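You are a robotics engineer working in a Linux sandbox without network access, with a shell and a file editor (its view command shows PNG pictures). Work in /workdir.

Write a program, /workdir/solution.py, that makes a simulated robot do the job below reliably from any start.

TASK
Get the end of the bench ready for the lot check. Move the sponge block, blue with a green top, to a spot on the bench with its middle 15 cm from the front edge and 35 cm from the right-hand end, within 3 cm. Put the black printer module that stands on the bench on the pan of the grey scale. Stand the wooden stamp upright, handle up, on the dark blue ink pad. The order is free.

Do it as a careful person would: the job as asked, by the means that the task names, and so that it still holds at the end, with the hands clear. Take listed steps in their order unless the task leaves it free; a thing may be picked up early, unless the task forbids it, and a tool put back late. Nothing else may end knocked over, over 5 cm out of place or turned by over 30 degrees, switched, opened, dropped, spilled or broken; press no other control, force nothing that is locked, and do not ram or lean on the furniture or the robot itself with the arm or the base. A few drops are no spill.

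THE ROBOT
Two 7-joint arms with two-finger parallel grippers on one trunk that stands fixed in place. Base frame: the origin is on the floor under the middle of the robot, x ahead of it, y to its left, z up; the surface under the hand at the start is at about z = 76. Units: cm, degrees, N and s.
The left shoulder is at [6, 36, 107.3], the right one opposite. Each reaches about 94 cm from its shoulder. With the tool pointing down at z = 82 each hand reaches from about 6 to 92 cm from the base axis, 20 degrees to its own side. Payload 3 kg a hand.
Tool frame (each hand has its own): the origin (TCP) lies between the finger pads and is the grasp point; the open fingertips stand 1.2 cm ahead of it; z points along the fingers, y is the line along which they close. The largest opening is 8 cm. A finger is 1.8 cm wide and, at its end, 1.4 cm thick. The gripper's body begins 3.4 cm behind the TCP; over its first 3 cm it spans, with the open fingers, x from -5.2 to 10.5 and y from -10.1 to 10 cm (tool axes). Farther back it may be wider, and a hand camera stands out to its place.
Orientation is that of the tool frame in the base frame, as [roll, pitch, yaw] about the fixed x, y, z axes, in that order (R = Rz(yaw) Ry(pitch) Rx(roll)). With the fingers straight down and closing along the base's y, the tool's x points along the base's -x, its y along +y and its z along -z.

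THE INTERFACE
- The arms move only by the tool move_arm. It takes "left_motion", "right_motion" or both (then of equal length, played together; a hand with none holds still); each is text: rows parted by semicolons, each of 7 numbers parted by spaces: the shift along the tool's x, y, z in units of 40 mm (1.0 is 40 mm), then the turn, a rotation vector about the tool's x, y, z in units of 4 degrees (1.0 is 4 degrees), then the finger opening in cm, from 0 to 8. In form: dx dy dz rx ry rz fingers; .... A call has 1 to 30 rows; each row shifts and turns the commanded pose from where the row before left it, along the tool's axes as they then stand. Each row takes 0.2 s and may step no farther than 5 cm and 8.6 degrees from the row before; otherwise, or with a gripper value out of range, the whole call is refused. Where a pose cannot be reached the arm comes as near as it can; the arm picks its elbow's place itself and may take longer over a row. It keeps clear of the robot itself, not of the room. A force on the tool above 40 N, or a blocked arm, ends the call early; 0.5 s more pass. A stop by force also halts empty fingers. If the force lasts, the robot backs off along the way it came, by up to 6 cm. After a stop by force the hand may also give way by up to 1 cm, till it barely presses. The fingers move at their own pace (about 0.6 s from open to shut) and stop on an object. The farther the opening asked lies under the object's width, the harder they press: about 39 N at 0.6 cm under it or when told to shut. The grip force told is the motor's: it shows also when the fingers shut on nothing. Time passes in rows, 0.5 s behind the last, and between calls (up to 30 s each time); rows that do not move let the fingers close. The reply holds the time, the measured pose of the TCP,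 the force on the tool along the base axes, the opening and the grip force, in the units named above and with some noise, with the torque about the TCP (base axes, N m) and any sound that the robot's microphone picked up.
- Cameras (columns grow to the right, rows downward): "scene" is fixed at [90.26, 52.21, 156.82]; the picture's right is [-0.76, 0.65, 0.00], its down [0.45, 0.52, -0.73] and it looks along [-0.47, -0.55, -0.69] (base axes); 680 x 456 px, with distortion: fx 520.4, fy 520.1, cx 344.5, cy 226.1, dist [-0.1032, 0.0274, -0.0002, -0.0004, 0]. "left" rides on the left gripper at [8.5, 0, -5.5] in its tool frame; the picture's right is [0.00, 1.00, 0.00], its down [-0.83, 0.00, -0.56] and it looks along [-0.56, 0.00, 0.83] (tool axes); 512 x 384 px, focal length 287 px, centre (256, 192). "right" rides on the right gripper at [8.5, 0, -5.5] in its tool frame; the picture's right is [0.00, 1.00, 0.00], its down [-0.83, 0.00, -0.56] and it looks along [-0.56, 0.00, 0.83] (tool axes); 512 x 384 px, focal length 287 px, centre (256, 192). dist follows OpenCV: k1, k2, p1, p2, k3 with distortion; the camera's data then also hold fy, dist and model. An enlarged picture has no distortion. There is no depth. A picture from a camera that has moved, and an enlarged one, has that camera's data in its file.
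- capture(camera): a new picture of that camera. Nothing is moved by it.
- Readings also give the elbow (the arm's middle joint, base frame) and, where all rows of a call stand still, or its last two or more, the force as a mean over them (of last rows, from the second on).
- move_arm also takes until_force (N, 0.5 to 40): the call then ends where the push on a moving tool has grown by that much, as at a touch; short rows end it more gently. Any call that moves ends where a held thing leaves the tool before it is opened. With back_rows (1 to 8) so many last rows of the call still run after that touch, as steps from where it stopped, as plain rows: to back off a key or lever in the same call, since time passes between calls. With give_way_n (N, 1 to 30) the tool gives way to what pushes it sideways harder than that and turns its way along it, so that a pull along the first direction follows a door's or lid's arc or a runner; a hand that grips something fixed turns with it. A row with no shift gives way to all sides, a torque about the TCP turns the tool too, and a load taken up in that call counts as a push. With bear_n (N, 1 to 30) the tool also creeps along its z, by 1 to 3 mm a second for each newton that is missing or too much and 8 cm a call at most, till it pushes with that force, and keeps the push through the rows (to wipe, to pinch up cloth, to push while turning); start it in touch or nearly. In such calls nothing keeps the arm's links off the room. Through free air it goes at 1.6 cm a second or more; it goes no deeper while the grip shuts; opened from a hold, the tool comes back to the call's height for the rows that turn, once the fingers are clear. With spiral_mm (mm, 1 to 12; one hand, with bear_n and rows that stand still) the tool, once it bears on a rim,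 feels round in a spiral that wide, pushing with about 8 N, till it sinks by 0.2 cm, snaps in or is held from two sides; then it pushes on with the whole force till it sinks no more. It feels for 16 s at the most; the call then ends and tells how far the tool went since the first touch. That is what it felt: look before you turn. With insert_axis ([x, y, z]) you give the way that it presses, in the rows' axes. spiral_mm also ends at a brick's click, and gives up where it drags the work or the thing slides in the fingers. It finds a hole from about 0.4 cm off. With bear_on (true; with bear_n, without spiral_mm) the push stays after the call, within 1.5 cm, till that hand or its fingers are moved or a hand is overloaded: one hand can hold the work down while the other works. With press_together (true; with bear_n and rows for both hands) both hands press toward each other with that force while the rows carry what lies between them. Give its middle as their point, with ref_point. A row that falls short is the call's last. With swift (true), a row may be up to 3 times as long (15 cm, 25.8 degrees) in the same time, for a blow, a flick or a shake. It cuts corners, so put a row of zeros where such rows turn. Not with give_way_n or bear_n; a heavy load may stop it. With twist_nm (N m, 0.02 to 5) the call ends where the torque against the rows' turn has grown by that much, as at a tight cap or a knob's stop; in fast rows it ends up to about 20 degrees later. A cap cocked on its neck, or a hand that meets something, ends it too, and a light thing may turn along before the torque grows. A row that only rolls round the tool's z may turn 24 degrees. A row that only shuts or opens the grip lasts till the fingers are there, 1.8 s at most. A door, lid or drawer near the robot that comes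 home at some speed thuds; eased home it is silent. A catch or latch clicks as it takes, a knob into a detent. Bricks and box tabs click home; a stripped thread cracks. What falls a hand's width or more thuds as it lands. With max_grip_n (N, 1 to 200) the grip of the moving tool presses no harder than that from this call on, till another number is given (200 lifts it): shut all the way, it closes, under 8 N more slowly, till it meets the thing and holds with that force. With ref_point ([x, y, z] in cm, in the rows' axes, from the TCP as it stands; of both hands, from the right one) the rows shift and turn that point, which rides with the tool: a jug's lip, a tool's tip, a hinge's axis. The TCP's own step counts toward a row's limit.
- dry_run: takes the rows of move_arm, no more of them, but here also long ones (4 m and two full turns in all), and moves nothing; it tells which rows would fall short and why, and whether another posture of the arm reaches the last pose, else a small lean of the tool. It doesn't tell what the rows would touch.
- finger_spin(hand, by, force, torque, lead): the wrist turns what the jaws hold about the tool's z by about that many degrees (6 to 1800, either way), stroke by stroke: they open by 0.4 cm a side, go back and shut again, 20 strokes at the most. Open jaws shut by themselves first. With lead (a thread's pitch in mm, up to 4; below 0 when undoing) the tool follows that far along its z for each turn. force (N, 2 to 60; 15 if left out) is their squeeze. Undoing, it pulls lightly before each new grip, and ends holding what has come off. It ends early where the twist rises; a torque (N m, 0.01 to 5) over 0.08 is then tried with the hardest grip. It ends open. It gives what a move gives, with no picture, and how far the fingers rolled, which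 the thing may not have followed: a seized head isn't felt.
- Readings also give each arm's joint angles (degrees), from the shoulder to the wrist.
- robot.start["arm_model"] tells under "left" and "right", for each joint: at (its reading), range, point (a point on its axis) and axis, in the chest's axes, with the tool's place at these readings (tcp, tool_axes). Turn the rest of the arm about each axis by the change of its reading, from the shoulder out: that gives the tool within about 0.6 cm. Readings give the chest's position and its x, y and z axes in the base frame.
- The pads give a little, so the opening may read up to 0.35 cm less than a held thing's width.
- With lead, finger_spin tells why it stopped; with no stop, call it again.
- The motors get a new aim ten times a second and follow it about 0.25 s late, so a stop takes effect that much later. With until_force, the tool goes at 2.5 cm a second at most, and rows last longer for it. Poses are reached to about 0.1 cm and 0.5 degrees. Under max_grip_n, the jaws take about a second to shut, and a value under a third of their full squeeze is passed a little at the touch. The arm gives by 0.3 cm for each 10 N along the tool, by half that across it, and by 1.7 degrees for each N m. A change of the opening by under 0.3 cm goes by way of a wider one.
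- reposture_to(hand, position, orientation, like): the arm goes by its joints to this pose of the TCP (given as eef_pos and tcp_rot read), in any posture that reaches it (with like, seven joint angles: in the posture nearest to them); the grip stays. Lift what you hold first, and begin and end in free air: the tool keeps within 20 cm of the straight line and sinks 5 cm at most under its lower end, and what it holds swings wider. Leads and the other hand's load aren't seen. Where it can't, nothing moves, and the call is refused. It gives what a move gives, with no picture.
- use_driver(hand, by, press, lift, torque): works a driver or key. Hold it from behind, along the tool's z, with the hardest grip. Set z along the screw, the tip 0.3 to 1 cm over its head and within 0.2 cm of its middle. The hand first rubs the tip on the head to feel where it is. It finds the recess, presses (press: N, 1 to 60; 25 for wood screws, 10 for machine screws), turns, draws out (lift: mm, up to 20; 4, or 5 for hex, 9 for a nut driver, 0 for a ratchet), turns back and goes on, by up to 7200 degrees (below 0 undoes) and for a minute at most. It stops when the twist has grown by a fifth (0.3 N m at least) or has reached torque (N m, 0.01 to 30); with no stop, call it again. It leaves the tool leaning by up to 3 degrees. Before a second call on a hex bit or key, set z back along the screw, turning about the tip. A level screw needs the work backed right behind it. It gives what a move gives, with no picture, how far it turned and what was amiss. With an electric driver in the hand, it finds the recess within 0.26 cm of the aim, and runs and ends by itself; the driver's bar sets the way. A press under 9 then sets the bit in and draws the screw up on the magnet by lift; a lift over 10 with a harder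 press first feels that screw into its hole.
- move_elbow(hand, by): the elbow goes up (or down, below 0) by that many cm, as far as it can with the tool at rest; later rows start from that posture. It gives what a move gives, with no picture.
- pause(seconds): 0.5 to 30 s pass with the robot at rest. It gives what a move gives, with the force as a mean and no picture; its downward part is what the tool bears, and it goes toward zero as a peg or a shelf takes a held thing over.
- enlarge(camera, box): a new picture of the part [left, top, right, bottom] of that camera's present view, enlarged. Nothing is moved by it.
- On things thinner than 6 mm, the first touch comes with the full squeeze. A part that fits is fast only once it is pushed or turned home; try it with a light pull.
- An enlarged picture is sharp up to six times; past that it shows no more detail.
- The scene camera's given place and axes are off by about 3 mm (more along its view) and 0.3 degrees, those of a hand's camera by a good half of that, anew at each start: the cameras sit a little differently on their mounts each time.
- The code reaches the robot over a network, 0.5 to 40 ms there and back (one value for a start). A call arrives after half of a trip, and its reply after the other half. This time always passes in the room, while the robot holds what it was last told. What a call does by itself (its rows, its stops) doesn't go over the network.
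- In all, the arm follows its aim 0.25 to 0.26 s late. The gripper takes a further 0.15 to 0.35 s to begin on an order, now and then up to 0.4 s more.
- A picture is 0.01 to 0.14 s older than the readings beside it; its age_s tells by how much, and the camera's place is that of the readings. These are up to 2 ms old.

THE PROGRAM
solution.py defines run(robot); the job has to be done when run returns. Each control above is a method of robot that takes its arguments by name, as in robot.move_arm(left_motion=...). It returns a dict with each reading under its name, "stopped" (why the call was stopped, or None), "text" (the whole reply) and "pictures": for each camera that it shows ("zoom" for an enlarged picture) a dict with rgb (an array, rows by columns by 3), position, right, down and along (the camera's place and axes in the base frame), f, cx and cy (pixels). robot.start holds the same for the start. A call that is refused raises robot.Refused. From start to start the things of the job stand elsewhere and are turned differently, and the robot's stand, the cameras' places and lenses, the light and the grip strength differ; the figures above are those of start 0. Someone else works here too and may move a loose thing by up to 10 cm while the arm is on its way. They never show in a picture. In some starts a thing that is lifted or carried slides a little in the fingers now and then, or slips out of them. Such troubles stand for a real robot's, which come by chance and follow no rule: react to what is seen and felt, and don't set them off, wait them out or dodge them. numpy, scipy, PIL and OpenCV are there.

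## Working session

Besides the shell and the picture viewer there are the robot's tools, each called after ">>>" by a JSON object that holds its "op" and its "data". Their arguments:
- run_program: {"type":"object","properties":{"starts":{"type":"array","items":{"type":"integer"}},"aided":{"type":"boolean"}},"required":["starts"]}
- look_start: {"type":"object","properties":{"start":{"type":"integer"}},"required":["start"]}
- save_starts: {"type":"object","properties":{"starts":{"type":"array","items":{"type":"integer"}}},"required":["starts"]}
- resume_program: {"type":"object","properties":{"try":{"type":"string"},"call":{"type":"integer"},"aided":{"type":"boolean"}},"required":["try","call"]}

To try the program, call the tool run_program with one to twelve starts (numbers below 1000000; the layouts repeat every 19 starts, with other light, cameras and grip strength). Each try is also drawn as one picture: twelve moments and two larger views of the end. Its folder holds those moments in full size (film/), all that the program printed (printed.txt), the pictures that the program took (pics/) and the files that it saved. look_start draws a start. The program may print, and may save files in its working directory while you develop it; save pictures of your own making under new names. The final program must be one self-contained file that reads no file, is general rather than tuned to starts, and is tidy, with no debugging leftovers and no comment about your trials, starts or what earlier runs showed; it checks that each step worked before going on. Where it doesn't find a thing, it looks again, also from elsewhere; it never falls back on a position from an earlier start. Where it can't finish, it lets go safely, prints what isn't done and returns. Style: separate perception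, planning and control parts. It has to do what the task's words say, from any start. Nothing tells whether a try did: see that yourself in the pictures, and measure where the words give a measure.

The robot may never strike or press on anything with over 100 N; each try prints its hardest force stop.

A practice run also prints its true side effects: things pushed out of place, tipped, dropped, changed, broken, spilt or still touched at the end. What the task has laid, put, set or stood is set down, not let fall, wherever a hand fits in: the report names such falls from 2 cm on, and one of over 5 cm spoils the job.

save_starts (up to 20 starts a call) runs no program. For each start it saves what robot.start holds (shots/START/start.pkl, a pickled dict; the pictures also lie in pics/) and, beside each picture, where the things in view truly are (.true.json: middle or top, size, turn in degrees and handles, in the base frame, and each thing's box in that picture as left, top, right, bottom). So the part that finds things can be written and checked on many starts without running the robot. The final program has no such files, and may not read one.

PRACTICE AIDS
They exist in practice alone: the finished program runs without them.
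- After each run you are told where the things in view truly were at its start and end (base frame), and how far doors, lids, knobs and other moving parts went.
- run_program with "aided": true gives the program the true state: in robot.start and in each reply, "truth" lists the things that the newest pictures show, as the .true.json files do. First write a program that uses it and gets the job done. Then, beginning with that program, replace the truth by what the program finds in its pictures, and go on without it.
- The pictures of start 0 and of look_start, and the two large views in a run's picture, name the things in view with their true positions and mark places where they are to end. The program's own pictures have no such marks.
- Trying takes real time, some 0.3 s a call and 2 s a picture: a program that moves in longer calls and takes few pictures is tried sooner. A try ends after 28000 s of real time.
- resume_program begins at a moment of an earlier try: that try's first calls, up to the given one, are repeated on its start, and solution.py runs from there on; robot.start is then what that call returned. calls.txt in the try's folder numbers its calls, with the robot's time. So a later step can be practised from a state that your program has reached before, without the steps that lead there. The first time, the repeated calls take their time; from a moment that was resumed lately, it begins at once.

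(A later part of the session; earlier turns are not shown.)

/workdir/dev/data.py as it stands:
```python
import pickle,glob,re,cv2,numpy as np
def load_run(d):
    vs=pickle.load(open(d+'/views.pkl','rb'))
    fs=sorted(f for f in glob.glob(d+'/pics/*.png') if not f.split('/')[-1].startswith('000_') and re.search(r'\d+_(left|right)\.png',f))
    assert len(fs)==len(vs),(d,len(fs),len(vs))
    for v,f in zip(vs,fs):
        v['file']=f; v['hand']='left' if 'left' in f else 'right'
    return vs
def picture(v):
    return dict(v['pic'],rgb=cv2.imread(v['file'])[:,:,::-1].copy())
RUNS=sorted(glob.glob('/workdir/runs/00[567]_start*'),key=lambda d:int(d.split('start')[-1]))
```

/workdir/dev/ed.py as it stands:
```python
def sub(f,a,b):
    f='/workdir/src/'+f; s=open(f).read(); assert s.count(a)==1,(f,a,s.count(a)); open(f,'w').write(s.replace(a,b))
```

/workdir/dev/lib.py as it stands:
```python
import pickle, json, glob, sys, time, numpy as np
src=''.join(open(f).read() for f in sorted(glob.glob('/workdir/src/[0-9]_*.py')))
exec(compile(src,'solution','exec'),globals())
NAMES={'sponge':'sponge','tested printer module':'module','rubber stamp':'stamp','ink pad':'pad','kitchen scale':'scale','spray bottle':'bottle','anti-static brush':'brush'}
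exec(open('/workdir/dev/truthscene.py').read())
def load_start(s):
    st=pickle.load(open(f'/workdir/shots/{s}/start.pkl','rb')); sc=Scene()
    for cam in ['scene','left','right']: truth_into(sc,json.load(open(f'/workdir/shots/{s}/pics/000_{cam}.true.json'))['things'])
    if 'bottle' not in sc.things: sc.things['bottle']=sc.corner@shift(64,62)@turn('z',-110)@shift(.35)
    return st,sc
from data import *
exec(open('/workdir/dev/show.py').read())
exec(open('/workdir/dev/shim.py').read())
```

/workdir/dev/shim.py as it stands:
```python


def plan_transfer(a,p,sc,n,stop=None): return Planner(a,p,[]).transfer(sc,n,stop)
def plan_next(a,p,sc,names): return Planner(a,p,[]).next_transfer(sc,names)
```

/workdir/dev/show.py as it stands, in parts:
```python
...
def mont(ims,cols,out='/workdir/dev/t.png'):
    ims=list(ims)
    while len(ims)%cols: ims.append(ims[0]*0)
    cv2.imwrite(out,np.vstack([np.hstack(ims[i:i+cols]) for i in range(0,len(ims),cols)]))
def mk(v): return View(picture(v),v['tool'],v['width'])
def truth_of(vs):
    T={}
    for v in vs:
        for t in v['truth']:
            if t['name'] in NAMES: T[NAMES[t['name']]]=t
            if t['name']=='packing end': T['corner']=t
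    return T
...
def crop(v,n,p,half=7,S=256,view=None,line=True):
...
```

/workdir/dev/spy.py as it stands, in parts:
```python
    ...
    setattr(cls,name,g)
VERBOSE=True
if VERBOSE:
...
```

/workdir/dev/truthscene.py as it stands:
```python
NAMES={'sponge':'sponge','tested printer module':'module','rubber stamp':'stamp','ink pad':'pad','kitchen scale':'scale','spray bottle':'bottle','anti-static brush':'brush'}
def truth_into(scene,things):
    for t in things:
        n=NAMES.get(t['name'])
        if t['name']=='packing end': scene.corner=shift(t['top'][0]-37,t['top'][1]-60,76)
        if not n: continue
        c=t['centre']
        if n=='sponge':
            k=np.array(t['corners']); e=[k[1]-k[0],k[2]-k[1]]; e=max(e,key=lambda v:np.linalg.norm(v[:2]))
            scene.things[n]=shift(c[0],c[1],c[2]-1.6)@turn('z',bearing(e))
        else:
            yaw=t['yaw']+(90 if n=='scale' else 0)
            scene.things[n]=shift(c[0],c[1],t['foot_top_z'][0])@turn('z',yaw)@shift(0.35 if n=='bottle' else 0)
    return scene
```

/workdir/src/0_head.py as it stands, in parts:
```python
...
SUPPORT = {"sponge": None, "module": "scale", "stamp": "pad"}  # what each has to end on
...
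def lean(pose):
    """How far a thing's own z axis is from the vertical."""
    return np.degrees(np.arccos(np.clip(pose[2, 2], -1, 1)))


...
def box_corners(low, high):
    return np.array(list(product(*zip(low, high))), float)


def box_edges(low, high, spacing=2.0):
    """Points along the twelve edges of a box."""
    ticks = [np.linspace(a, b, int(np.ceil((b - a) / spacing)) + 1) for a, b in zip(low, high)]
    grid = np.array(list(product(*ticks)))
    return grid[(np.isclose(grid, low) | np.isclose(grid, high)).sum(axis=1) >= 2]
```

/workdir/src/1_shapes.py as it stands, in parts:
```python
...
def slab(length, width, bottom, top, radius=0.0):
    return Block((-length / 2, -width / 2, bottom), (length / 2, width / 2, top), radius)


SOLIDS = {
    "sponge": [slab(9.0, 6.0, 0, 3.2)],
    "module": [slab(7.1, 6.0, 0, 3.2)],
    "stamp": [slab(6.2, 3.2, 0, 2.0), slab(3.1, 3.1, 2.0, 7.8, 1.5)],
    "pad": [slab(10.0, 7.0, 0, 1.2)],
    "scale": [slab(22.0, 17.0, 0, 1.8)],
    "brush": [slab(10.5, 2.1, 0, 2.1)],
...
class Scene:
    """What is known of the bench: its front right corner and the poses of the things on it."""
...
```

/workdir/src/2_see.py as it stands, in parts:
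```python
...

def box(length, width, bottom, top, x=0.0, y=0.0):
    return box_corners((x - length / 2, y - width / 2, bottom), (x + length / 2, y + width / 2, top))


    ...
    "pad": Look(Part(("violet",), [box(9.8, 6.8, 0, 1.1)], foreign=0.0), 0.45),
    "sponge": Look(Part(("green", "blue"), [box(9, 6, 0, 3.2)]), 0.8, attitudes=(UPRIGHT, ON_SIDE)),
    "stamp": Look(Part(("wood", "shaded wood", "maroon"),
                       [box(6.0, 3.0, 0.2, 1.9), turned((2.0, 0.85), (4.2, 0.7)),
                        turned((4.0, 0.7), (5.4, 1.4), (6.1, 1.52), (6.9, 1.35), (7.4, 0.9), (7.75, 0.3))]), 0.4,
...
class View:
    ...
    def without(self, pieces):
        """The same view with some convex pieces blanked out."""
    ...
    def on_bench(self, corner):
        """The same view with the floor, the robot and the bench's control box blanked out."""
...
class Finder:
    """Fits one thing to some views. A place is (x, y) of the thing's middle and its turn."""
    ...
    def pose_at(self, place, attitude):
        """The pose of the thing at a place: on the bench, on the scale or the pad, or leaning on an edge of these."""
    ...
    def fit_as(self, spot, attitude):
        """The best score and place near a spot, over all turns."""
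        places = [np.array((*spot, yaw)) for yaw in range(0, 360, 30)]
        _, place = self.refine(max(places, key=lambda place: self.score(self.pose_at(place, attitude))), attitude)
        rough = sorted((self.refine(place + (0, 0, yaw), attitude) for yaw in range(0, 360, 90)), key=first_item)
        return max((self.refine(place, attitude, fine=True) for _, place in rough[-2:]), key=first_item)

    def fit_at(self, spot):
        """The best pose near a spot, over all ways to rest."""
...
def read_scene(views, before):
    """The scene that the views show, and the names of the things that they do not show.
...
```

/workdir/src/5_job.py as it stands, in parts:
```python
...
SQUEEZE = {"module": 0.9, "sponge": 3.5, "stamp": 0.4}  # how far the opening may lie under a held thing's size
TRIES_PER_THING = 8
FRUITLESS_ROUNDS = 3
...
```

>>> {"op": "run_program", "data": {"starts": [52,53,55,49,57,58,59,60,61,62], "aided": true}}

```text
start 52: the program ran to its end; ended at 363 s after 144 calls; force stops 0; side effects: none; picture: runs/034_start52/film.png
truly, at the start (base frame, cm): sponge middle [67.0, 24.2, 77.6]; packing end top [65.0, 20.0, 76.0], turned -90.0 degrees; tested printer module middle [54.6, 23.7, 77.6], turned 103.0 degrees; kitchen scale pan top [68.8, -25.0, 77.8], turned -90.0 degrees; rubber stamp middle [85.2, 1.3, 79.9], turned -159.0 degrees; ink pad middle [58.4, -8.5, 76.6], turned 51.0 degrees; kitchen scale tare button middle [58.4, -30.5, 77.9], slid to -0.0 (shut 0.0, open 0.2); kitchen scale middle [67.0, -25.0, 76.9], turned -90.0 degrees; lot card middle [73.0, 8.0, 76.0], turned -86.0 degrees; spray bottle trigger middle [93.3, 25.4, 98.5], turned to -0.0 degrees (shut 0.0, open 20.0); anti-static brush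 middle [77.8, 42.3, 77.0], turned -10.0 degrees; spray bottle middle [92.0, 22.0, 89.5], turned -110.0 degrees
truly, at the end (base frame, cm): sponge middle [43.1, -5.3, 77.6]; packing end top [65.0, 20.0, 76.0], turned -90.0 degrees; tested printer module middle [69.0, -25.0, 79.4], turned 0.0 degrees; kitchen scale pan top [68.8, -25.0, 77.8], turned -90.0 degrees; rubber stamp middle [58.5, -8.6, 81.1], turned -123.0 degrees; ink pad middle [58.4, -8.5, 76.6], turned 51.0 degrees
truly, parts that move: kitchen scale tare button slides from 0 (shut) to 2 (open) mm: -0 at the start, -0 to -0 on the way, -0 at the end; spray bottle trigger turns from 0 (shut) to 20 (open) degrees: -0 at the start, -0 to -0 on the way, -0 at the end; emergency stop button slides from 0 (shut) to 7 (open) mm: 0 at the start, 0 to 0 on the way, 0 at the end; lamp switch turns from -11 (shut) to 11 (open) degrees: 11 at the start, 11 to 11 on the way, 11 at the end
The module needs another look: SABOTAGE at [ 71. -15.]
  mod r tilt0  -> module:0.2/36-35 [69.8, -14.8, 78.7]
  mod r tilt12  -> module:0.4/25-25 [68.5, -24.2, 79.6]
  mod r tilt0  -> module:0.6/25-0 [69.0, -25.0, 79.4]
The module needs another look: it does not lie as it was seen
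  mod r tilt15  -> module:0.0/0-0 [69.0, -25.0, 79.4]
  spo l tilt0  -> sponge:0.2/0-0 [43.1, -5.3, 77.6]
  sta l tilt23  -> stamp:0.1/0-0 [58.5, -8.6, 81.1]
The bench is ready for the lot check.

start 53: the program ran to its end; ended at 477 s after 188 calls; force stops 0; side effects: none; picture: runs/034_start53/film.png
truly, at the start (base frame, cm): sponge middle [73.7, 28.2, 77.6]; packing end top [65.0, 25.0, 76.0], turned -90.0 degrees; tested printer module middle [37.6, 15.7, 77.6], turned -168.0 degrees; kitchen scale pan top [68.8, -20.0, 77.8], turned -90.0 degrees; rubber stamp middle [73.0, -5.4, 79.9], turned 34.0 degrees; ink pad middle [58.1, 2.8, 76.6], turned 29.0 degrees; kitchen scale middle [67.0, -20.0, 76.9], turned -90.0 degrees; kitchen scale tare button middle [58.4, -25.5, 77.9], slid to -0.0 (shut 0.0, open 0.2); lot card middle [73.0, 13.0, 76.0], turned -86.0 degrees
truly, at the end (base frame, cm): sponge middle [42.6, -0.4, 77.6]; packing end top [65.0, 25.0, 76.0], turned -90.0 degrees; tested printer module middle [68.6, -20.3, 79.4], turned -164.0 degrees; kitchen scale pan top [68.8, -20.0, 77.8], turned -90.0 degrees; rubber stamp middle [58.3, 2.8, 81.1], turned 36.0 degrees; ink pad middle [58.1, 2.8, 76.6], turned 29.0 degrees
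truly, parts that move: kitchen scale tare button slides from 0 (shut) to 2 (open) mm: -0 at the start, -0 to -0 on the way, -0 at the end; spray bottle trigger turns from 0 (shut) to 20 (open) degrees: -0 at the start, -0 to -0 on the way, -0 at the end; emergency stop button slides from 0 (shut) to 7 (open) mm: 0 at the start, 0 to 0 on the way, 0 at the end; lamp switch turns from -11 (shut) to 11 (open) degrees: 11 at the start, 11 to 11 on the way, 11 at the end
The module needs another look: SABOTAGE at [ 57. -13.]
  mod r tilt0  -> module:0.2/40-36 [54.8, -14.5, 78.7]
  mod l tilt13  -> module:0.8/25-25 [68.5, -21.1, 79.6]
  mod r tilt0  -> module:0.4/25-0 [68.6, -20.3, 79.4]
The module needs another look: it does not lie as it was seen
  mod r tilt15  -> module:0.2/0-0 [68.6, -20.3, 79.4]
The sponge needs another look: SABOTAGE at [51. 15.]
  spo l tilt0  -> sponge:0.1/0-0 [50.8, 14.8, 77.6]
  spo l tilt0  -> sponge:0.1/0-0 [42.6, -0.4, 77.6]
The stamp needs another look: SABOTAGE at [63.  0.]
  sta l tilt0  -> stamp:0.2/0-0 [63.8, -0.1, 79.9]
  sta l tilt0  -> stamp:0.2/0-0 [58.3, 2.8, 81.1]
The bench is ready for the lot check.

start 55: the program ran to its end; ended at 397 s after 154 calls; force stops 0; side effects: none; picture: runs/034_start55/film.png
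truly, at the start (base frame, cm): sponge middle [50.1, 32.3, 77.6]; packing end top [65.0, 20.0, 76.0], turned -90.0 degrees; tested printer module middle [39.2, 14.2, 77.6], turned 42.0 degrees; kitchen scale pan top [68.8, -25.0, 77.8], turned -90.0 degrees; rubber stamp middle [60.6, -8.4, 79.9], turned 7.0 degrees; ink pad middle [57.3, 1.8, 76.6], turned -88.0 degrees; kitchen scale tare button middle [58.4, -30.5, 77.9], slid to -0.0 (shut 0.0, open 0.2); kitchen scale middle [67.0, -25.0, 76.9], turned -90.0 degrees; spray bottle trigger middle [93.3, 25.4, 98.5], turned to -0.0 degrees (shut 0.0, open 20.0); anti-static brush middle [77.9, 42.3, 77.0], turned -10.0 degrees; lot card middle [73.0, 8.0, 76.0], turned -86.0 degrees; spray bottle middle [92.0, 22.0, 89.5], turned -110.0 degrees; reject bin middle [63.5, 61.0, 78.7], turned -90.0 degrees
truly, at the end (base frame, cm): sponge middle [42.9, -5.2, 77.6]; packing end top [65.0, 20.0, 76.0], turned -90.0 degrees; tested printer module middle [68.7, -25.0, 79.4], turned -45.0 degrees; kitchen scale pan top [68.8, -25.0, 77.8], turned -90.0 degrees; rubber stamp middle [57.0, 1.7, 81.1], turned 75.0 degrees; ink pad middle [57.3, 1.8, 76.6], turned -88.0 degrees
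truly, parts that move: kitchen scale tare button slides from 0 (shut) to 2 (open) mm: -0 at the start, -0 to -0 on the way, -0 at the end; spray bottle trigger turns from 0 (shut) to 20 (open) degrees: -0 at the start, -0 to -0 on the way, -0 at the end
The module needs another look: SABOTAGE at [ 54. -24.]
  mod r tilt0  -> module:0.0/30-21 [53.9, -23.8, 78.7]
  mod r tilt25  -> module:0.2/25-25 [69.4, -24.0, 79.6]
  mod r tilt15  -> module:0.8/0-0 [68.7, -25.0, 79.4]
  spo l tilt0  -> sponge:0.4/0-0 [42.9, -5.2, 77.6]
The stamp needs another look: SABOTAGE at [58. -2.]
  sta r tilt8  -> stamp:0.2/90-89 [59.3, -11.3, 77.6]
  sta r tilt23  -> stamp:0.2/0-0 [57.0, 1.7, 81.1]
The bench is ready for the lot check.

start 49: the program ran to its end; ended at 783 s after 304 calls; force stops 0; side effects: none; picture: runs/034_start49/film.png
truly, at the start (base frame, cm): sponge middle [50.5, 38.8, 77.6]; packing end top [55.0, 20.0, 76.0], turned -90.0 degrees; tested printer module middle [48.9, 15.8, 77.6], turned -72.0 degrees; kitchen scale pan top [58.8, -25.0, 77.8], turned -90.0 degrees; rubber stamp middle [77.3, -9.3, 79.9], turned -175.0 degrees; ink pad middle [47.7, -3.1, 76.6], turned 73.0 degrees; kitchen scale tare button middle [48.4, -30.5, 77.9], slid to -0.0 (shut 0.0, open 0.2); kitchen scale middle [57.0, -25.0, 76.9], turned -90.0 degrees; lot card middle [63.0, 8.0, 76.0], turned -86.0 degrees; spray bottle middle [82.0, 22.0, 89.5], turned -110.0 degrees; anti-static brush middle [67.9, 42.3, 77.0], turned -10.0 degrees
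truly, at the end (base frame, cm): sponge middle [32.4, -5.2, 77.6]; packing end top [55.0, 20.0, 76.0], turned -90.0 degrees; tested printer module middle [58.9, -25.1, 79.4], turned -105.0 degrees; kitchen scale pan top [58.8, -25.0, 77.8], turned -90.0 degrees; rubber stamp middle [47.5, -3.1, 81.1], turned 118.0 degrees; ink pad middle [47.7, -3.1, 76.6], turned 73.0 degrees; reject bin middle [53.5, 61.0, 78.7], turned -90.0 degrees
truly, parts that move: kitchen scale tare button slides from 0 (shut) to 2 (open) mm: -0 at the start, -0 to -0 on the way, -0 at the end; spray bottle trigger turns from 0 (shut) to 20 (open) degrees: -0 at the start, -0 to -0 on the way, -0 at the end; lamp switch turns from -11 (shut) to 11 (open) degrees: 11 at the start, 11 to 11 on the way, 11 at the end
The module needs another look: SABOTAGE at [ 58. -14.]
  mod r tilt0  -> module:0.3/26-20 [58.4, -14.1, 78.7]
The module needs another look: SABOTAGE at [ 58. -14.]
  mod l tilt17  -> module:0.3/15-18 [57.7, -14.3, 78.6]
The module needs another look: there is no clear path for the right hand
  mod r tilt16  -> module:0.2/26-18 [57.7, -14.3, 78.6]
The module needs another look: there is no clear path for the left hand
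  mod l tilt15  -> module:0.5/25-18 [57.7, -14.3, 78.6]
The sponge needs another look: SABOTAGE at [36.  2.]
  spo l tilt15  -> sponge:0.3/0-0 [35.7, 1.8, 77.6]
  spo r tilt15  -> sponge:0.4/0-0 [32.4, -5.2, 77.6]
The stamp needs another look: SABOTAGE at [50. -3.]
  sta r tilt15  -> stamp:0.2/90-103 [53.6, -5.5, 78.0]
The stamp needs another look: it does not lie as it was seen
  sta r tilt22 stop -> stamp:0.2/111-103 [53.6, -5.5, 78.0]
The stamp needs another look: it does not lie as it was seen
  sta r tilt15 stop -> stamp:0.2/90-103 [53.6, -5.5, 78.0]
  sta l tilt8 stop -> stamp:0.1/90-89 [66.0, 3.9, 77.6]
The module needs another look: there is no clear path for the right hand
  mod r tilt15  -> module:0.2/15-18 [57.7, -14.3, 78.6]
  mod r tilt16  -> module:0.2/25-25 [59.2, -25.4, 79.6]
  mod r tilt30  -> module:0.1/0-0 [58.9, -25.1, 79.4]
  sta l tilt22  -> stamp:0.2/0-0 [47.5, -3.1, 81.1]
The bench is ready for the lot check.

start 57: the program ran to its end; ended at 265 s after 104 calls; force stops 0; side effects: none; picture: runs/034_start57/film.png
truly, at the start (base frame, cm): sponge middle [45.2, 27.2, 77.6]; packing end top [55.0, 10.0, 76.0], turned -90.0 degrees; tested printer module middle [34.4, 6.0, 77.6], turned -152.0 degrees; kitchen scale pan top [58.8, -35.0, 77.8], turned -90.0 degrees; rubber stamp middle [75.4, -18.1, 79.9], turned -121.0 degrees; ink pad middle [81.9, -9.1, 76.6], turned 175.0 degrees; kitchen scale middle [57.0, -35.0, 76.9], turned -90.0 degrees; kitchen scale tare button middle [48.4, -40.5, 77.9], slid to -0.0 (shut 0.0, open 0.2); spray bottle middle [82.0, 12.0, 89.5], turned -110.0 degrees; anti-static brush middle [67.9, 32.3, 77.0], turned -10.0 degrees; lot card middle [63.0, -2.0, 76.0], turned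 -86.0 degrees; emergency stop button middle [73.5, 52.0, 83.8], slid to 0.0 (shut 0.0, open 0.7); reject bin middle [53.5, 51.0, 78.7], turned -90.0 degrees; belt speed dial middle [73.3, 59.8, 82.9], turned to 0.0 degrees (shut -70.0, open 70.0)
truly, at the end (base frame, cm): sponge middle [32.6, -15.4, 77.6]; packing end top [55.0, 10.0, 76.0], turned -90.0 degrees; tested printer module middle [58.5, -33.1, 79.4], turned 148.0 degrees; kitchen scale pan top [58.8, -35.0, 77.8], turned -90.0 degrees; rubber stamp middle [82.0, -9.6, 81.1], turned -180.0 degrees; ink pad middle [81.9, -9.1, 76.6], turned 175.0 degrees; kitchen scale tare button middle [48.4, -40.5, 77.9], slid to -0.0 (shut 0.0, open 0.2); reject bin middle [53.5, 51.0, 78.7], turned -90.0 degrees
truly, parts that move: kitchen scale tare button slides from 0 (shut) to 2 (open) mm: -0 at the start, -0 to -0 on the way, -0 at the end; emergency stop button slides from 0 (shut) to 7 (open) mm: 0 at the start, 0 to 0 on the way, 0 at the end; belt speed dial turns from -70 (shut) to 70 (open) degrees: 0 at the start, 0 to 0 on the way, 0 at the end; spray bottle trigger turns from 0 (shut) to 20 (open) degrees: -0 at the start, -0 to -0 on the way, -0 at the end
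The module needs another look: SABOTAGE at [ 59. -31.]
  mod r tilt0  -> module:0.2/0-0 [58.5, -33.1, 79.4]
  spo l tilt0  -> sponge:0.3/0-0 [32.6, -15.4, 77.6]
The stamp needs another look: SABOTAGE at [ 78. -15.]
  sta r tilt8  -> stamp:0.1/0-0 [78.9, -16.0, 79.9]
  sta r tilt8  -> stamp:0.0/0-0 [82.0, -9.6, 81.1]
The bench is ready for the lot check.

start 58: the program ran to its end; ended at 412 s after 163 calls; force stops 0; side effects: none; picture: runs/034_start58/film.png
truly, at the start (base frame, cm): sponge middle [78.1, 29.0, 77.6]; packing end top [65.0, 15.0, 76.0], turned -90.0 degrees; tested printer module middle [44.1, 3.3, 77.6], turned -39.0 degrees; kitchen scale pan top [68.8, -30.0, 77.8], turned -90.0 degrees; rubber stamp middle [85.3, -13.1, 79.9], turned -58.0 degrees; ink pad middle [63.5, -10.2, 76.6], turned 152.0 degrees; kitchen scale tare button middle [58.4, -35.5, 77.9], slid to -0.0 (shut 0.0, open 0.2); spray bottle trigger middle [93.3, 20.4, 98.5], turned to -0.0 degrees (shut 0.0, open 20.0); kitchen scale middle [67.0, -30.0, 76.9], turned -90.0 degrees; spray bottle middle [92.0, 17.0, 89.5], turned -110.0 degrees; lot card middle [73.0, 3.0, 76.0], turned -86.0 degrees; anti-static brush middle [77.8, 37.3, 77.0], turned -10.0 degrees; reject bin middle [63.5, 56.0, 78.7], turned -90.0 degrees
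truly, at the end (base frame, cm): sponge middle [43.0, -10.1, 77.6]; packing end top [65.0, 15.0, 76.0], turned -90.0 degrees; tested printer module middle [68.5, -29.8, 79.4], turned -120.0 degrees; kitchen scale pan top [68.8, -30.0, 77.8], turned -90.0 degrees; rubber stamp middle [63.4, -10.2, 81.1], turned -28.0 degrees; ink pad middle [63.5, -10.2, 76.6], turned 152.0 degrees
truly, parts that move: kitchen scale tare button slides from 0 (shut) to 2 (open) mm: -0 at the start, -0 to -0 on the way, -0 at the end; spray bottle trigger turns from 0 (shut) to 20 (open) degrees: -0 at the start, -0 to -0 on the way, -0 at the end; emergency stop button slides from 0 (shut) to 7 (open) mm: 0 at the start, 0 to 0 on the way, 0 at the end; belt speed dial turns from -70 (shut) to 70 (open) degrees: 0 at the start, 0 to 0 on the way, 0 at the end; board belt switch turns from -11 (shut) to 11 (open) degrees: -11 at the start, -11 to -11 on the way, -11 at the end; work belt switch turns from -11 (shut) to 11 (open) degrees: -11 at the start, -11 to -11 on the way, -11 at the end
  [20 t=58] stopped in row 8 (right hand): the held thing left the tool; the commanded pose is now the
The module needs another look: it slipped out of the fingers
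  mod r tilt0  -> module:0.1/25-25 [44.3, 3.5, 77.8]
The module needs another look: SABOTAGE at [ 58. -21.]
  mod r tilt15  -> module:0.1/18-23 [57.9, -20.4, 78.9]
  mod r tilt15  -> module:0.3/25-25 [69.0, -29.9, 79.6]
  mod r tilt0  -> module:0.2/25-0 [68.5, -29.8, 79.4]
  spo l tilt0  -> sponge:0.0/0-0 [43.0, -10.1, 77.6]
  sta r tilt30  -> stamp:0.1/0-0 [63.4, -10.2, 81.1]
The module needs another look: it does not lie as it was seen
  mod r tilt15  -> module:0.2/0-0 [68.5, -29.8, 79.4]
The bench is ready for the lot check.

start 59: the program ran to its end; ended at 691 s after 254 calls; force stops 0; side effects: none; picture: runs/034_start59/film.png
truly, at the start (base frame, cm): sponge middle [55.0, 19.0, 77.6]; packing end top [65.0, 20.0, 76.0], turned -90.0 degrees; tested printer module middle [42.2, 27.0, 77.6], turned -6.0 degrees; kitchen scale pan top [68.8, -25.0, 77.8], turned -90.0 degrees; rubber stamp middle [84.0, 1.1, 79.9], turned 110.0 degrees; ink pad middle [54.9, -3.1, 76.6], turned -88.0 degrees; kitchen scale middle [67.0, -25.0, 76.9], turned -90.0 degrees; kitchen scale tare button middle [58.4, -30.5, 77.9], slid to -0.0 (shut 0.0, open 0.2); lot card middle [73.0, 8.0, 76.0], turned -86.0 degrees; anti-static brush middle [77.9, 42.3, 77.0], turned -10.0 degrees; spray bottle trigger middle [93.3, 25.4, 98.5], turned to -0.0 degrees (shut 0.0, open 20.0); spray bottle middle [92.0, 22.0, 89.5], turned -110.0 degrees; reject bin middle [63.5, 61.0, 78.7], turned -90.0 degrees
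truly, at the end (base frame, cm): sponge middle [43.2, -4.9, 77.6]; packing end top [65.0, 20.0, 76.0], turned -90.0 degrees; tested printer module middle [68.9, -24.8, 79.4], turned -60.0 degrees; kitchen scale pan top [68.8, -25.0, 77.8], turned -90.0 degrees; rubber stamp middle [55.0, -3.1, 81.1], turned 47.0 degrees; ink pad middle [54.9, -3.1, 76.6], turned -88.0 degrees
truly, parts that move: kitchen scale tare button slides from 0 (shut) to 2 (open) mm: -0 at the start, -0 to -0 on the way, -0 at the end; spray bottle trigger turns from 0 (shut) to 20 (open) degrees: -0 at the start, -0 to -0 on the way, -0 at the end
The module needs another look: SABOTAGE at [ 54. -22.]
  mod r tilt0  -> module:0.6/18-19 [54.5, -23.0, 78.7]
  [44 t=122] stopped in row 9 (right hand): the held thing left the tool; the commanded pose is now the
The module needs another look: it slipped out of the fingers
  mod r tilt11  -> module:0.6/18-20 [54.6, -21.9, 78.7]
The module needs another look: there is no clear path for the right hand
  mod r tilt7  -> module:0.5/25-20 [54.6, -21.9, 78.7]
  mod r tilt17  -> module:0.2/0-0 [68.9, -24.8, 79.4]
  spo l tilt0  -> sponge:0.2/0-0 [43.2, -4.9, 77.6]
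The stamp needs another look: SABOTAGE at [61. -2.]
  sta l tilt23  -> stamp:0.2/90-89 [65.3, -3.4, 77.6]
  [152 t=394] stopped in row 9 (right hand): the held thing left the tool; the commanded pose is now the
The stamp needs another look: it slipped out of the fingers
  sta r tilt15  -> stamp:0.3/90-89 [66.5, -3.8, 77.6]
  [172 t=465] stopped in row 9 (left hand): the held thing left the tool; the commanded pose is now the 
The stamp needs another look: it slipped out of the fingers
  sta l tilt8 stop -> stamp:0.2/90-89 [67.8, -4.3, 77.6]
  sta l tilt8 stop -> stamp:0.1/90-90 [69.9, 12.0, 77.6]
  [216 t=600] stopped in row 8 (left hand): the held thing left the tool; the commanded pose is now the 
The stamp needs another look: it slipped out of the fingers
  sta l tilt23  -> stamp:0.2/90-90 [68.9, 12.0, 77.6]
  sta l tilt45  -> stamp:0.6/0-0 [55.0, -3.1, 81.1]
The bench is ready for the lot check.

start 60: the program ran to its end; ended at 582 s after 233 calls; force stops 0; side effects: none; picture: runs/034_start60/film.png
truly, at the start (base frame, cm): sponge middle [60.1, 22.3, 77.6]; packing end top [65.0, 20.0, 76.0], turned -90.0 degrees; tested printer module middle [60.1, 8.8, 77.6], turned -110.0 degrees; kitchen scale pan top [68.8, -25.0, 77.8], turned -90.0 degrees; rubber stamp middle [90.8, 4.0, 79.9], turned 22.0 degrees; ink pad middle [73.5, -3.3, 76.6], turned -169.0 degrees; kitchen scale tare button middle [58.4, -30.5, 77.9], slid to -0.0 (shut 0.0, open 0.2); kitchen scale middle [67.0, -25.0, 76.9], turned -90.0 degrees; spray bottle trigger middle [93.3, 25.4, 98.5], turned to -0.0 degrees (shut 0.0, open 20.0); lot card middle [73.0, 8.0, 76.0], turned -86.0 degrees; spray bottle middle [92.0, 22.0, 89.5], turned -110.0 degrees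; anti-static brush middle [77.8, 42.3, 77.0], turned -10.0 degrees
truly, at the end (base frame, cm): sponge middle [42.9, -5.2, 77.6]; packing end top [65.0, 20.0, 76.0], turned -90.0 degrees; tested printer module middle [68.7, -25.0, 79.4], turned -165.0 degrees; kitchen scale pan top [68.8, -25.0, 77.8], turned -90.0 degrees; rubber stamp middle [73.7, -3.2, 81.1], turned 11.0 degrees; ink pad middle [73.5, -3.3, 76.6], turned -169.0 degrees
truly, parts that move: kitchen scale tare button slides from 0 (shut) to 2 (open) mm: -0 at the start, -0 to -0 on the way, -0 at the end; spray bottle trigger turns from 0 (shut) to 20 (open) degrees: -0 at the start, -0 to -0 on the way, -0 at the end
The module needs another look: SABOTAGE at [ 62. -13.]
  mod r tilt0  -> module:0.2/0-0 [61.5, -12.3, 77.6]
The module needs another look: SABOTAGE at [ 68. -23.]
  mod r tilt15  -> module:0.0/25-25 [68.2, -23.7, 79.6]
  mod r tilt0  -> module:0.4/25-0 [68.7, -25.0, 79.4]
The module needs another look: it does not lie as it was seen
  mod r tilt15  -> module:0.0/0-0 [68.7, -25.0, 79.4]
The sponge needs another look: SABOTAGE at [56. 16.]
  spo l tilt0  -> sponge:0.1/0-0 [56.0, 15.9, 77.6]
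  spo l tilt15  -> sponge:0.1/0-0 [42.9, -5.2, 77.6]
The stamp needs another look: SABOTAGE at [77. -2.]
  sta l tilt52  -> stamp:0.7/99-17 [80.4, -3.5, 80.6]
The stamp needs another look: it does not lie as it was seen
  sta r tilt8  -> stamp:0.5/99-17 [80.4, -3.5, 80.6]
The stamp needs another look: it does not lie as it was seen
  sta l tilt15  -> stamp:0.8/99-17 [80.4, -3.5, 80.6]
  [196 t=498] stopped in row 8 (right hand): the held thing left the tool; the commanded pose is now the
The stamp needs another look: it slipped out of the fingers
  sta r tilt38  -> stamp:2.6/0-0 [75.1, -4.1, 81.1]
  sta r tilt0  -> stamp:0.1/0-0 [73.7, -3.2, 81.1]
The bench is ready for the lot check.

start 61: the program ran to its end; ended at 624 s after 252 calls; force stops 0; side effects: none; picture: runs/034_start61/film.png
truly, at the start (base frame, cm): sponge middle [60.5, 20.3, 77.6]; packing end top [55.0, 10.0, 76.0], turned -90.0 degrees; tested printer module middle [42.9, 21.0, 77.6], turned 136.0 degrees; kitchen scale pan top [58.8, -35.0, 77.8], turned -90.0 degrees; rubber stamp middle [79.6, 1.1, 79.9], turned -20.0 degrees; ink pad middle [67.7, -20.0, 76.6], turned 175.0 degrees; anti-static brush middle [67.9, 32.3, 77.0], turned -10.0 degrees; kitchen scale tare button middle [48.4, -40.5, 77.9], slid to -0.0 (shut 0.0, open 0.2); kitchen scale middle [57.0, -35.0, 76.9], turned -90.0 degrees; spray bottle middle [82.0, 12.0, 89.5], turned -110.0 degrees; emergency stop button middle [73.5, 52.0, 83.8], slid to 0.0 (shut 0.0, open 0.7); reject bin middle [53.5, 51.0, 78.7], turned -90.0 degrees; lot card middle [63.0, -2.0, 76.0], turned -86.0 degrees
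truly, at the end (base frame, cm): sponge middle [32.6, -15.0, 77.6]; packing end top [55.0, 10.0, 76.0], turned -90.0 degrees; tested printer module middle [58.7, -35.1, 79.4], turned 30.0 degrees; kitchen scale pan top [58.8, -35.0, 77.8], turned -90.0 degrees; rubber stamp middle [67.9, -20.2, 81.1], turned -7.0 degrees; ink pad middle [67.7, -20.0, 76.6], turned 175.0 degrees; kitchen scale tare button middle [48.4, -40.5, 77.9], slid to -0.0 (shut 0.0, open 0.2); reject bin middle [53.5, 51.0, 78.7], turned -90.0 degrees
truly, parts that move: kitchen scale tare button slides from 0 (shut) to 2 (open) mm: -0 at the start, -0 to -0 on the way, -0 at the end; emergency stop button slides from 0 (shut) to 7 (open) mm: 0 at the start, 0 to 0 on the way, 0 at the end; spray bottle trigger turns from 0 (shut) to 20 (open) degrees: -0 at the start, -0 to -0 on the way, -0 at the end
  [22 t=63] stopped in row 15 (right hand): the held thing left the tool; the commanded pose is now th
The module needs another look: SABOTAGE at [49. -1.]
  mod r tilt0  -> module:0.0/0-0 [46.8, 7.0, 77.6]
  [43 t=114] stopped in row 8 (right hand): the held thing left the tool; the commanded pose is now the
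The module needs another look: it slipped out of the fingers
  mod r tilt0  -> module:0.1/0-0 [46.7, 6.9, 77.6]
The module needs another look: SABOTAGE at [ 56. -24.]
  mod r tilt30  -> module:0.2/30-23 [54.9, -24.7, 78.7]
  mod r tilt25  -> module:0.0/25-25 [58.0, -34.6, 79.6]
The sponge needs another look: SABOTAGE at [ 36. -11.]
  spo l tilt0  -> sponge:0.2/0-0 [36.4, -10.9, 77.6]
  spo r tilt0  -> sponge:0.1/0-0 [32.6, -15.0, 77.6]
The stamp needs another look: it slides in the fingers
  sta l tilt30  -> stamp:0.2/0-0 [79.5, 1.0, 79.9]
The stamp needs another look: SABOTAGE at [ 68. -19.]
  sta l tilt22  -> stamp:0.3/0-0 [70.9, -20.6, 81.1]
  sta r tilt0  -> stamp:0.2/0-0 [67.9, -20.2, 81.1]
  mod r tilt0  -> module:0.4/25-0 [58.7, -35.1, 79.4]
The module needs another look: it does not lie as it was seen
  mod r tilt0  -> module:0.1/0-0 [58.7, -35.1, 79.4]
The bench is ready for the lot check.

start 62: the program ran to its end; ended at 265 s after 106 calls; force stops 0; side effects: none; picture: runs/034_start62/film.png
truly, at the start (base frame, cm): sponge middle [57.7, 8.5, 77.6]; packing end top [65.0, 20.0, 76.0], turned -90.0 degrees; tested printer module middle [37.6, 5.9, 77.6], turned 20.0 degrees; kitchen scale pan top [68.8, -25.0, 77.8], turned -90.0 degrees; rubber stamp middle [86.1, 2.1, 79.9], turned -109.0 degrees; ink pad middle [68.0, -7.3, 76.6], turned -19.0 degrees; kitchen scale tare button middle [58.4, -30.5, 77.9], slid to -0.0 (shut 0.0, open 0.2); kitchen scale middle [67.0, -25.0, 76.9], turned -90.0 degrees; lot card middle [73.0, 8.0, 76.0], turned -86.0 degrees; spray bottle middle [92.0, 22.0, 89.5], turned -110.0 degrees; anti-static brush middle [77.9, 42.3, 77.0], turned -10.0 degrees
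truly, at the end (base frame, cm): sponge middle [42.8, -5.2, 77.6]; packing end top [65.0, 20.0, 76.0], turned -90.0 degrees; tested printer module middle [68.8, -25.1, 79.4], turned -30.0 degrees; kitchen scale pan top [68.8, -25.0, 77.8], turned -90.0 degrees; rubber stamp middle [67.6, -7.6, 81.1], turned 165.0 degrees; ink pad middle [68.0, -7.3, 76.6], turned -19.0 degrees
truly, parts that move: kitchen scale tare button slides from 0 (shut) to 2 (open) mm: -0 at the start, -0 to -0 on the way, -0 at the end; spray bottle trigger turns from 0 (shut) to 20 (open) degrees: -0 at the start, -0 to -0 on the way, -0 at the end
  [21 t=61] stopped in row 17 (right hand): the held thing left the tool; the commanded pose is now th
The module needs another look: SABOTAGE at [ 57. -14.]
  mod r tilt0  -> module:0.4/0-0 [52.8, -9.0, 77.6]
  mod r tilt0  -> module:0.2/0-0 [68.8, -25.1, 79.4]
  spo l tilt0  -> sponge:0.3/0-0 [42.8, -5.2, 77.6]
  sta l tilt23  -> stamp:0.7/0-0 [67.6, -7.6, 81.1]
The bench is ready for the lot check.
```

```bash
cd /workdir; cat > dev/t23.py <<'E'
import sys; sys.path.insert(0,'/workdir/dev')
from lib import *
d='/workdir/runs/034_start60'
vs=load_run(d); sc,un=read_scene([mk(v) for v in vs[:4]],Scene()); ims=[]
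print(sc.things['pad'].round(2))
for i,v in enumerate(vs):
    t=truth_of([dict(v,truth=v['truth'] or [])]).get('stamp')
    if not t or t.get('tilt')!=17 or v['tool'][2,3]>100: continue
    s=sc.without(*SUPPORT); f=Finder([mk(v).on_bench(s.corner)],s,'stamp'); r=[f.fit_as(np.array(t['centre'][:2]),a) for a in f.attitudes]
    print(i,t['centre'],t['yaw'],[(round(x),p.round(1).tolist(),round(lean(f.pose_at(p,a)))) for (x,p),a in zip(r,f.attitudes)])
    ims+=crop(v,'stamp',f.pose_at(r[0][1],f.attitudes[0]),view=f.views[0])+crop(v,'stamp',f.fit_at(np.array(t['centre'][:2])),view=f.views[0])[:1]
mont(ims[:18],6)
E
OMP_NUM_THREADS=1 python dev/t23.py
```

```text
[[ 0.98 -0.18  0.   73.57]
 [ 0.18  0.98  0.   -3.28]
 [ 0.    0.    1.   76.  ]
 [ 0.    0.    0.    1.  ]]
47 [80.4, -3.5, 80.6] 21.0 [(2338, [80.9, -3.2, 19.5], 0), (1833, [82.0, -4.1, 431.8], 90), (2400, [79.8, -3.7, 181.4], 99)]
52 [80.4, -3.5, 80.6] 21.0 [(4284, [80.8, -3.4, 22.3], 0), (2712, [81.9, -3.6, 271.4], 90), (4737, [80.0, -3.8, 188.4], 99)]
57 [80.4, -3.5, 80.6] 21.0 [(4249, [80.8, -3.7, 200.5], 0), (3667, [81.9, -4.8, 425.8], 90), (4486, [80.1, -4.2, 173.1], 99)]
62 [80.4, -3.5, 80.6] 21.0 [(4383, [80.7, -4.0, 43.2], 0), (3638, [82.0, -6.1, 406.2], 90), (3693, [80.4, -4.3, 143.7], 100)]
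63 [80.4, -3.5, 80.6] 21.0 [(7323, [80.7, -4.1, 43.9], 0), (5678, [81.9, -6.2, 404.8], 90), (5976, [80.4, -4.1, 143.0], 100)]
```

View /workdir/dev/t.png

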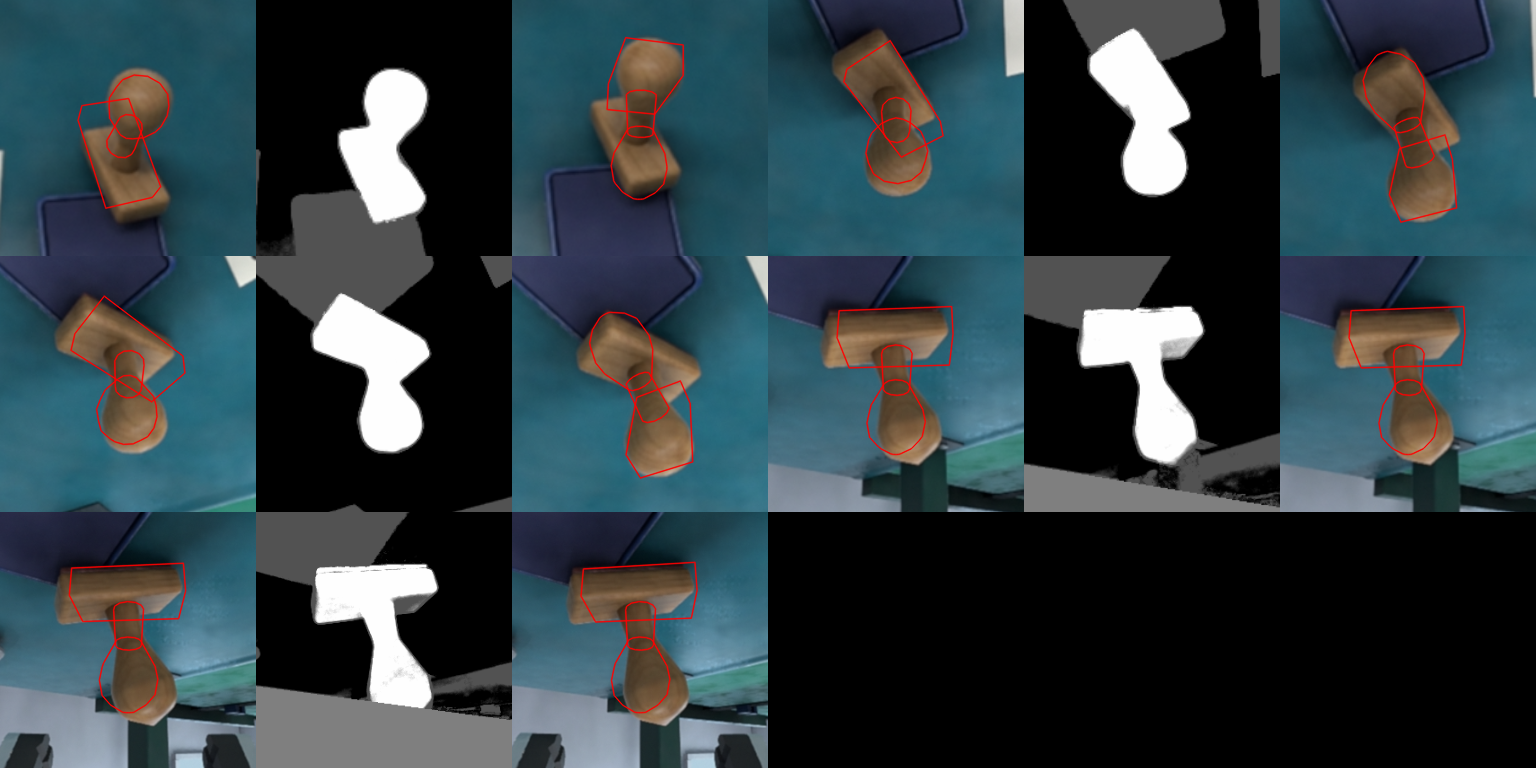

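```bash
cd /workdir; OMP_NUM_THREADS=1 python dev/t21.py '/workdir/runs/034_*' > /tmp/before.txt; cat > /tmp/e.py <<'E'
import sys; sys.path.insert(0,'/workdir/dev')
from ed import sub
sub('1_shapes.py','''SOLIDS = {
''','''SOLIDS = {  # some reach down into the bench, so that nothing fits under them
''')
sub('1_shapes.py','slab(10.0, 7.0, 0, 1.2)','slab(10.0, 7.0, -1.0, 1.2)')
sub('1_shapes.py','slab(22.0, 17.0, 0, 1.8)','slab(22.0, 17.0, -1.0, 1.8)')
sub('2_see.py','''def box(length, width, bottom, top, x=0.0, y=0.0):
    return box_corners((x - length / 2, y - width / 2, bottom), (x + length / 2, y + width / 2, top))
''','''def box(length, width, bottom, top, x=0.0, y=0.0, spacing=99.0):
    """The corners of a box, and more points along its edges if a spacing is given."""
    low, high = (x - length / 2, y - width / 2, bottom), (x + length / 2, y + width / 2, top)
    return box_edges(low, high, spacing)
''')
sub('2_see.py','[box(9, 6, 0, 3.2)]), 0.8','[box(9, 6, 0, 3.2, spacing=1.6)]), 0.8')
sub('2_see.py','[box(6.0, 3.0, 0.2, 1.9), turned','[box(6.0, 3.0, 0.2, 1.9, spacing=0.8), turned')
sub('5_job.py','TRIES_PER_THING = 8','TRIES_PER_THING = 12')
E
python /tmp/e.py; OMP_NUM_THREADS=1 python dev/t23.py;  OMP_NUM_THREADS=1 python dev/t21.py '/workdir/runs/034_*' > /tmp/after.txt; diff -y -W 110 /tmp/before.txt /tmp/after.txt
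```

```text
[[ 0.98 -0.18  0.   73.57]
 [ 0.18  0.98  0.   -3.28]
 [ 0.    0.    1.   76.  ]
 [ 0.    0.    0.    1.  ]]
47 [80.4, -3.5, 80.6] 21.0 [(2922, [80.4, -3.4, 17.4], 12), (1688, [82.5, -4.1, 438.8], 90), (2410, [79.7, -3.8, 185.6], 99)]
52 [80.4, -3.5, 80.6] 21.0 [(5316, [80.4, -3.5, 199.8], 12), (2714, [82.0, -3.5, 272.1], 90), (4744, [80.0, -3.8, 187.7], 99)]
57 [80.4, -3.5, 80.6] 21.0 [(5586, [80.4, -3.7, 17.5], 12), (3083, [82.4, -4.9, 436.7], 90), (4492, [80.0, -4.2, 173.1], 99)]
62 [80.4, -3.5, 80.6] 21.0 [(5798, [80.5, -3.7, 20.3], 12), (3087, [81.7, -5.6, 44.6], 96), (3684, [80.3, -4.2, 146.5], 99)]
63 [80.4, -3.5, 80.6] 21.0 [(9672, [80.4, -3.7, 21.7], 12), (5068, [82.4, -6.1, 411.7], 90), (5986, [80.4, -4.3, 143.0], 100)]
survey 49 3.3 set() [0, 0, 0]			      |	survey 49 3.2 set() [0, 0, 0]
module 49 19 18 26 0.1 1.2			      |	module 49 19 18 27 0.2 1.2
module 49 25 18 25 0.6 1.3			      |	module 49 25 18 24 0.2 1.3
module 49 26 18 25 1.1 1.2			      |	module 49 26 18 27 0.4 1.2
stamp 49 53 103 111 0.2 0.5			      |	module 49 77 18 24 0.6 1.0
stamp 49 58 103 90 0.3 0.5			      |	module 49 78 18 24 0.7 1.1
stamp 49 63 103 90 0.4 0.6			      |	survey 52 3.3 set() [0, 0, 0]
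module 49 71 18 25 0.3 1.2			      <
survey 52 3.4 set() [0, 0, 0]			      <
module 52 22 0 25 0.6 0.7				module 52 22 0 25 0.6 0.7
survey 53 3.4 set() [0, 0, 0]				survey 53 3.4 set() [0, 0, 0]
module 53 22 0 25 0.4 0.7			      |	module 53 22 0 25 0.4 0.6
survey 55 3.2 set() [0, 0, 0]			      |	survey 55 3.3 set() [0, 0, 0]
module 55 6 21 30 0.0 1.1			      |	module 55 6 21 30 0.0 1.2
module 55 11 21 30 0.1 1.1			      |	module 55 11 21 30 0.1 1.2
module 55 12 21 30 0.1 1.0			      |	module 55 12 21 30 0.1 1.2
module 55 19 25 25 0.7 0.5			      |	module 55 19 25 25 0.7 0.6
module 55 22 0 0 0.8 0.6			      |	module 55 22 0 0 0.8 0.7
survey 57 3.1 set() [0, 0, 0]			      |	survey 57 3.3 set() [0, 0, 0]
survey 58 2.9 set() [0, 0, 0]			      |	survey 58 3.1 set() [0, 0, 0]
module 58 29 0 25 0.3 0.6			      |	module 58 29 0 25 0.3 0.5
survey 59 2.8 set() [0, 0, 0]			      |	survey 59 3.0 set() [0, 0, 0]
module 59 25 20 3 0.5 1.1			      |	survey 60 3.2 set() [0, 0, 0]
survey 60 3.1 set() [0, 0, 0]			      |	module 60 21 0 25 0.4 0.6
module 60 21 0 25 0.4 0.7			      <
stamp 60 52 17 99 0.5 0.5			      <
stamp 60 57 17 99 0.7 0.5			      <
stamp 60 62 17 0 0.6 0.5			      <
stamp 60 63 17 0 0.7 0.5			      <
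survey 61 3.4 set() [0, 0, 0]				survey 61 3.4 set() [0, 0, 0]
module 61 20 23 30 0.2 1.2			      |	module 61 20 23 30 0.2 1.1
module 61 25 23 30 0.2 1.1			      |	module 61 25 23 30 0.2 1.0
module 61 26 23 30 0.1 1.2			      |	module 61 26 23 30 0.1 1.1
module 61 72 0 25 0.4 0.6				module 61 72 0 25 0.4 0.6
survey 62 3.2 set() [0, 0, 0]			      |	survey 62 3.0 set() [0, 0, 0]
stamp 62 29 0 0 0.7 0.2					stamp 62 29 0 0 0.7 0.2
sponge 39 0.19 0.1				      |	sponge 39 0.18 0.1
module 100 0.23 0.8				      |	module 100 0.22 0.8
stamp 60 0.22 0.3				      |	stamp 60 0.17 0.3
```

```bash
cd /workdir; cp -r src src_bak6; (cat src/[0-9]_*.py; sed 's/^VERBOSE=True/VERBOSE=False/' dev/spy.py; cat dev/sab3.py) > solution.py
```

```text
(no output)
```

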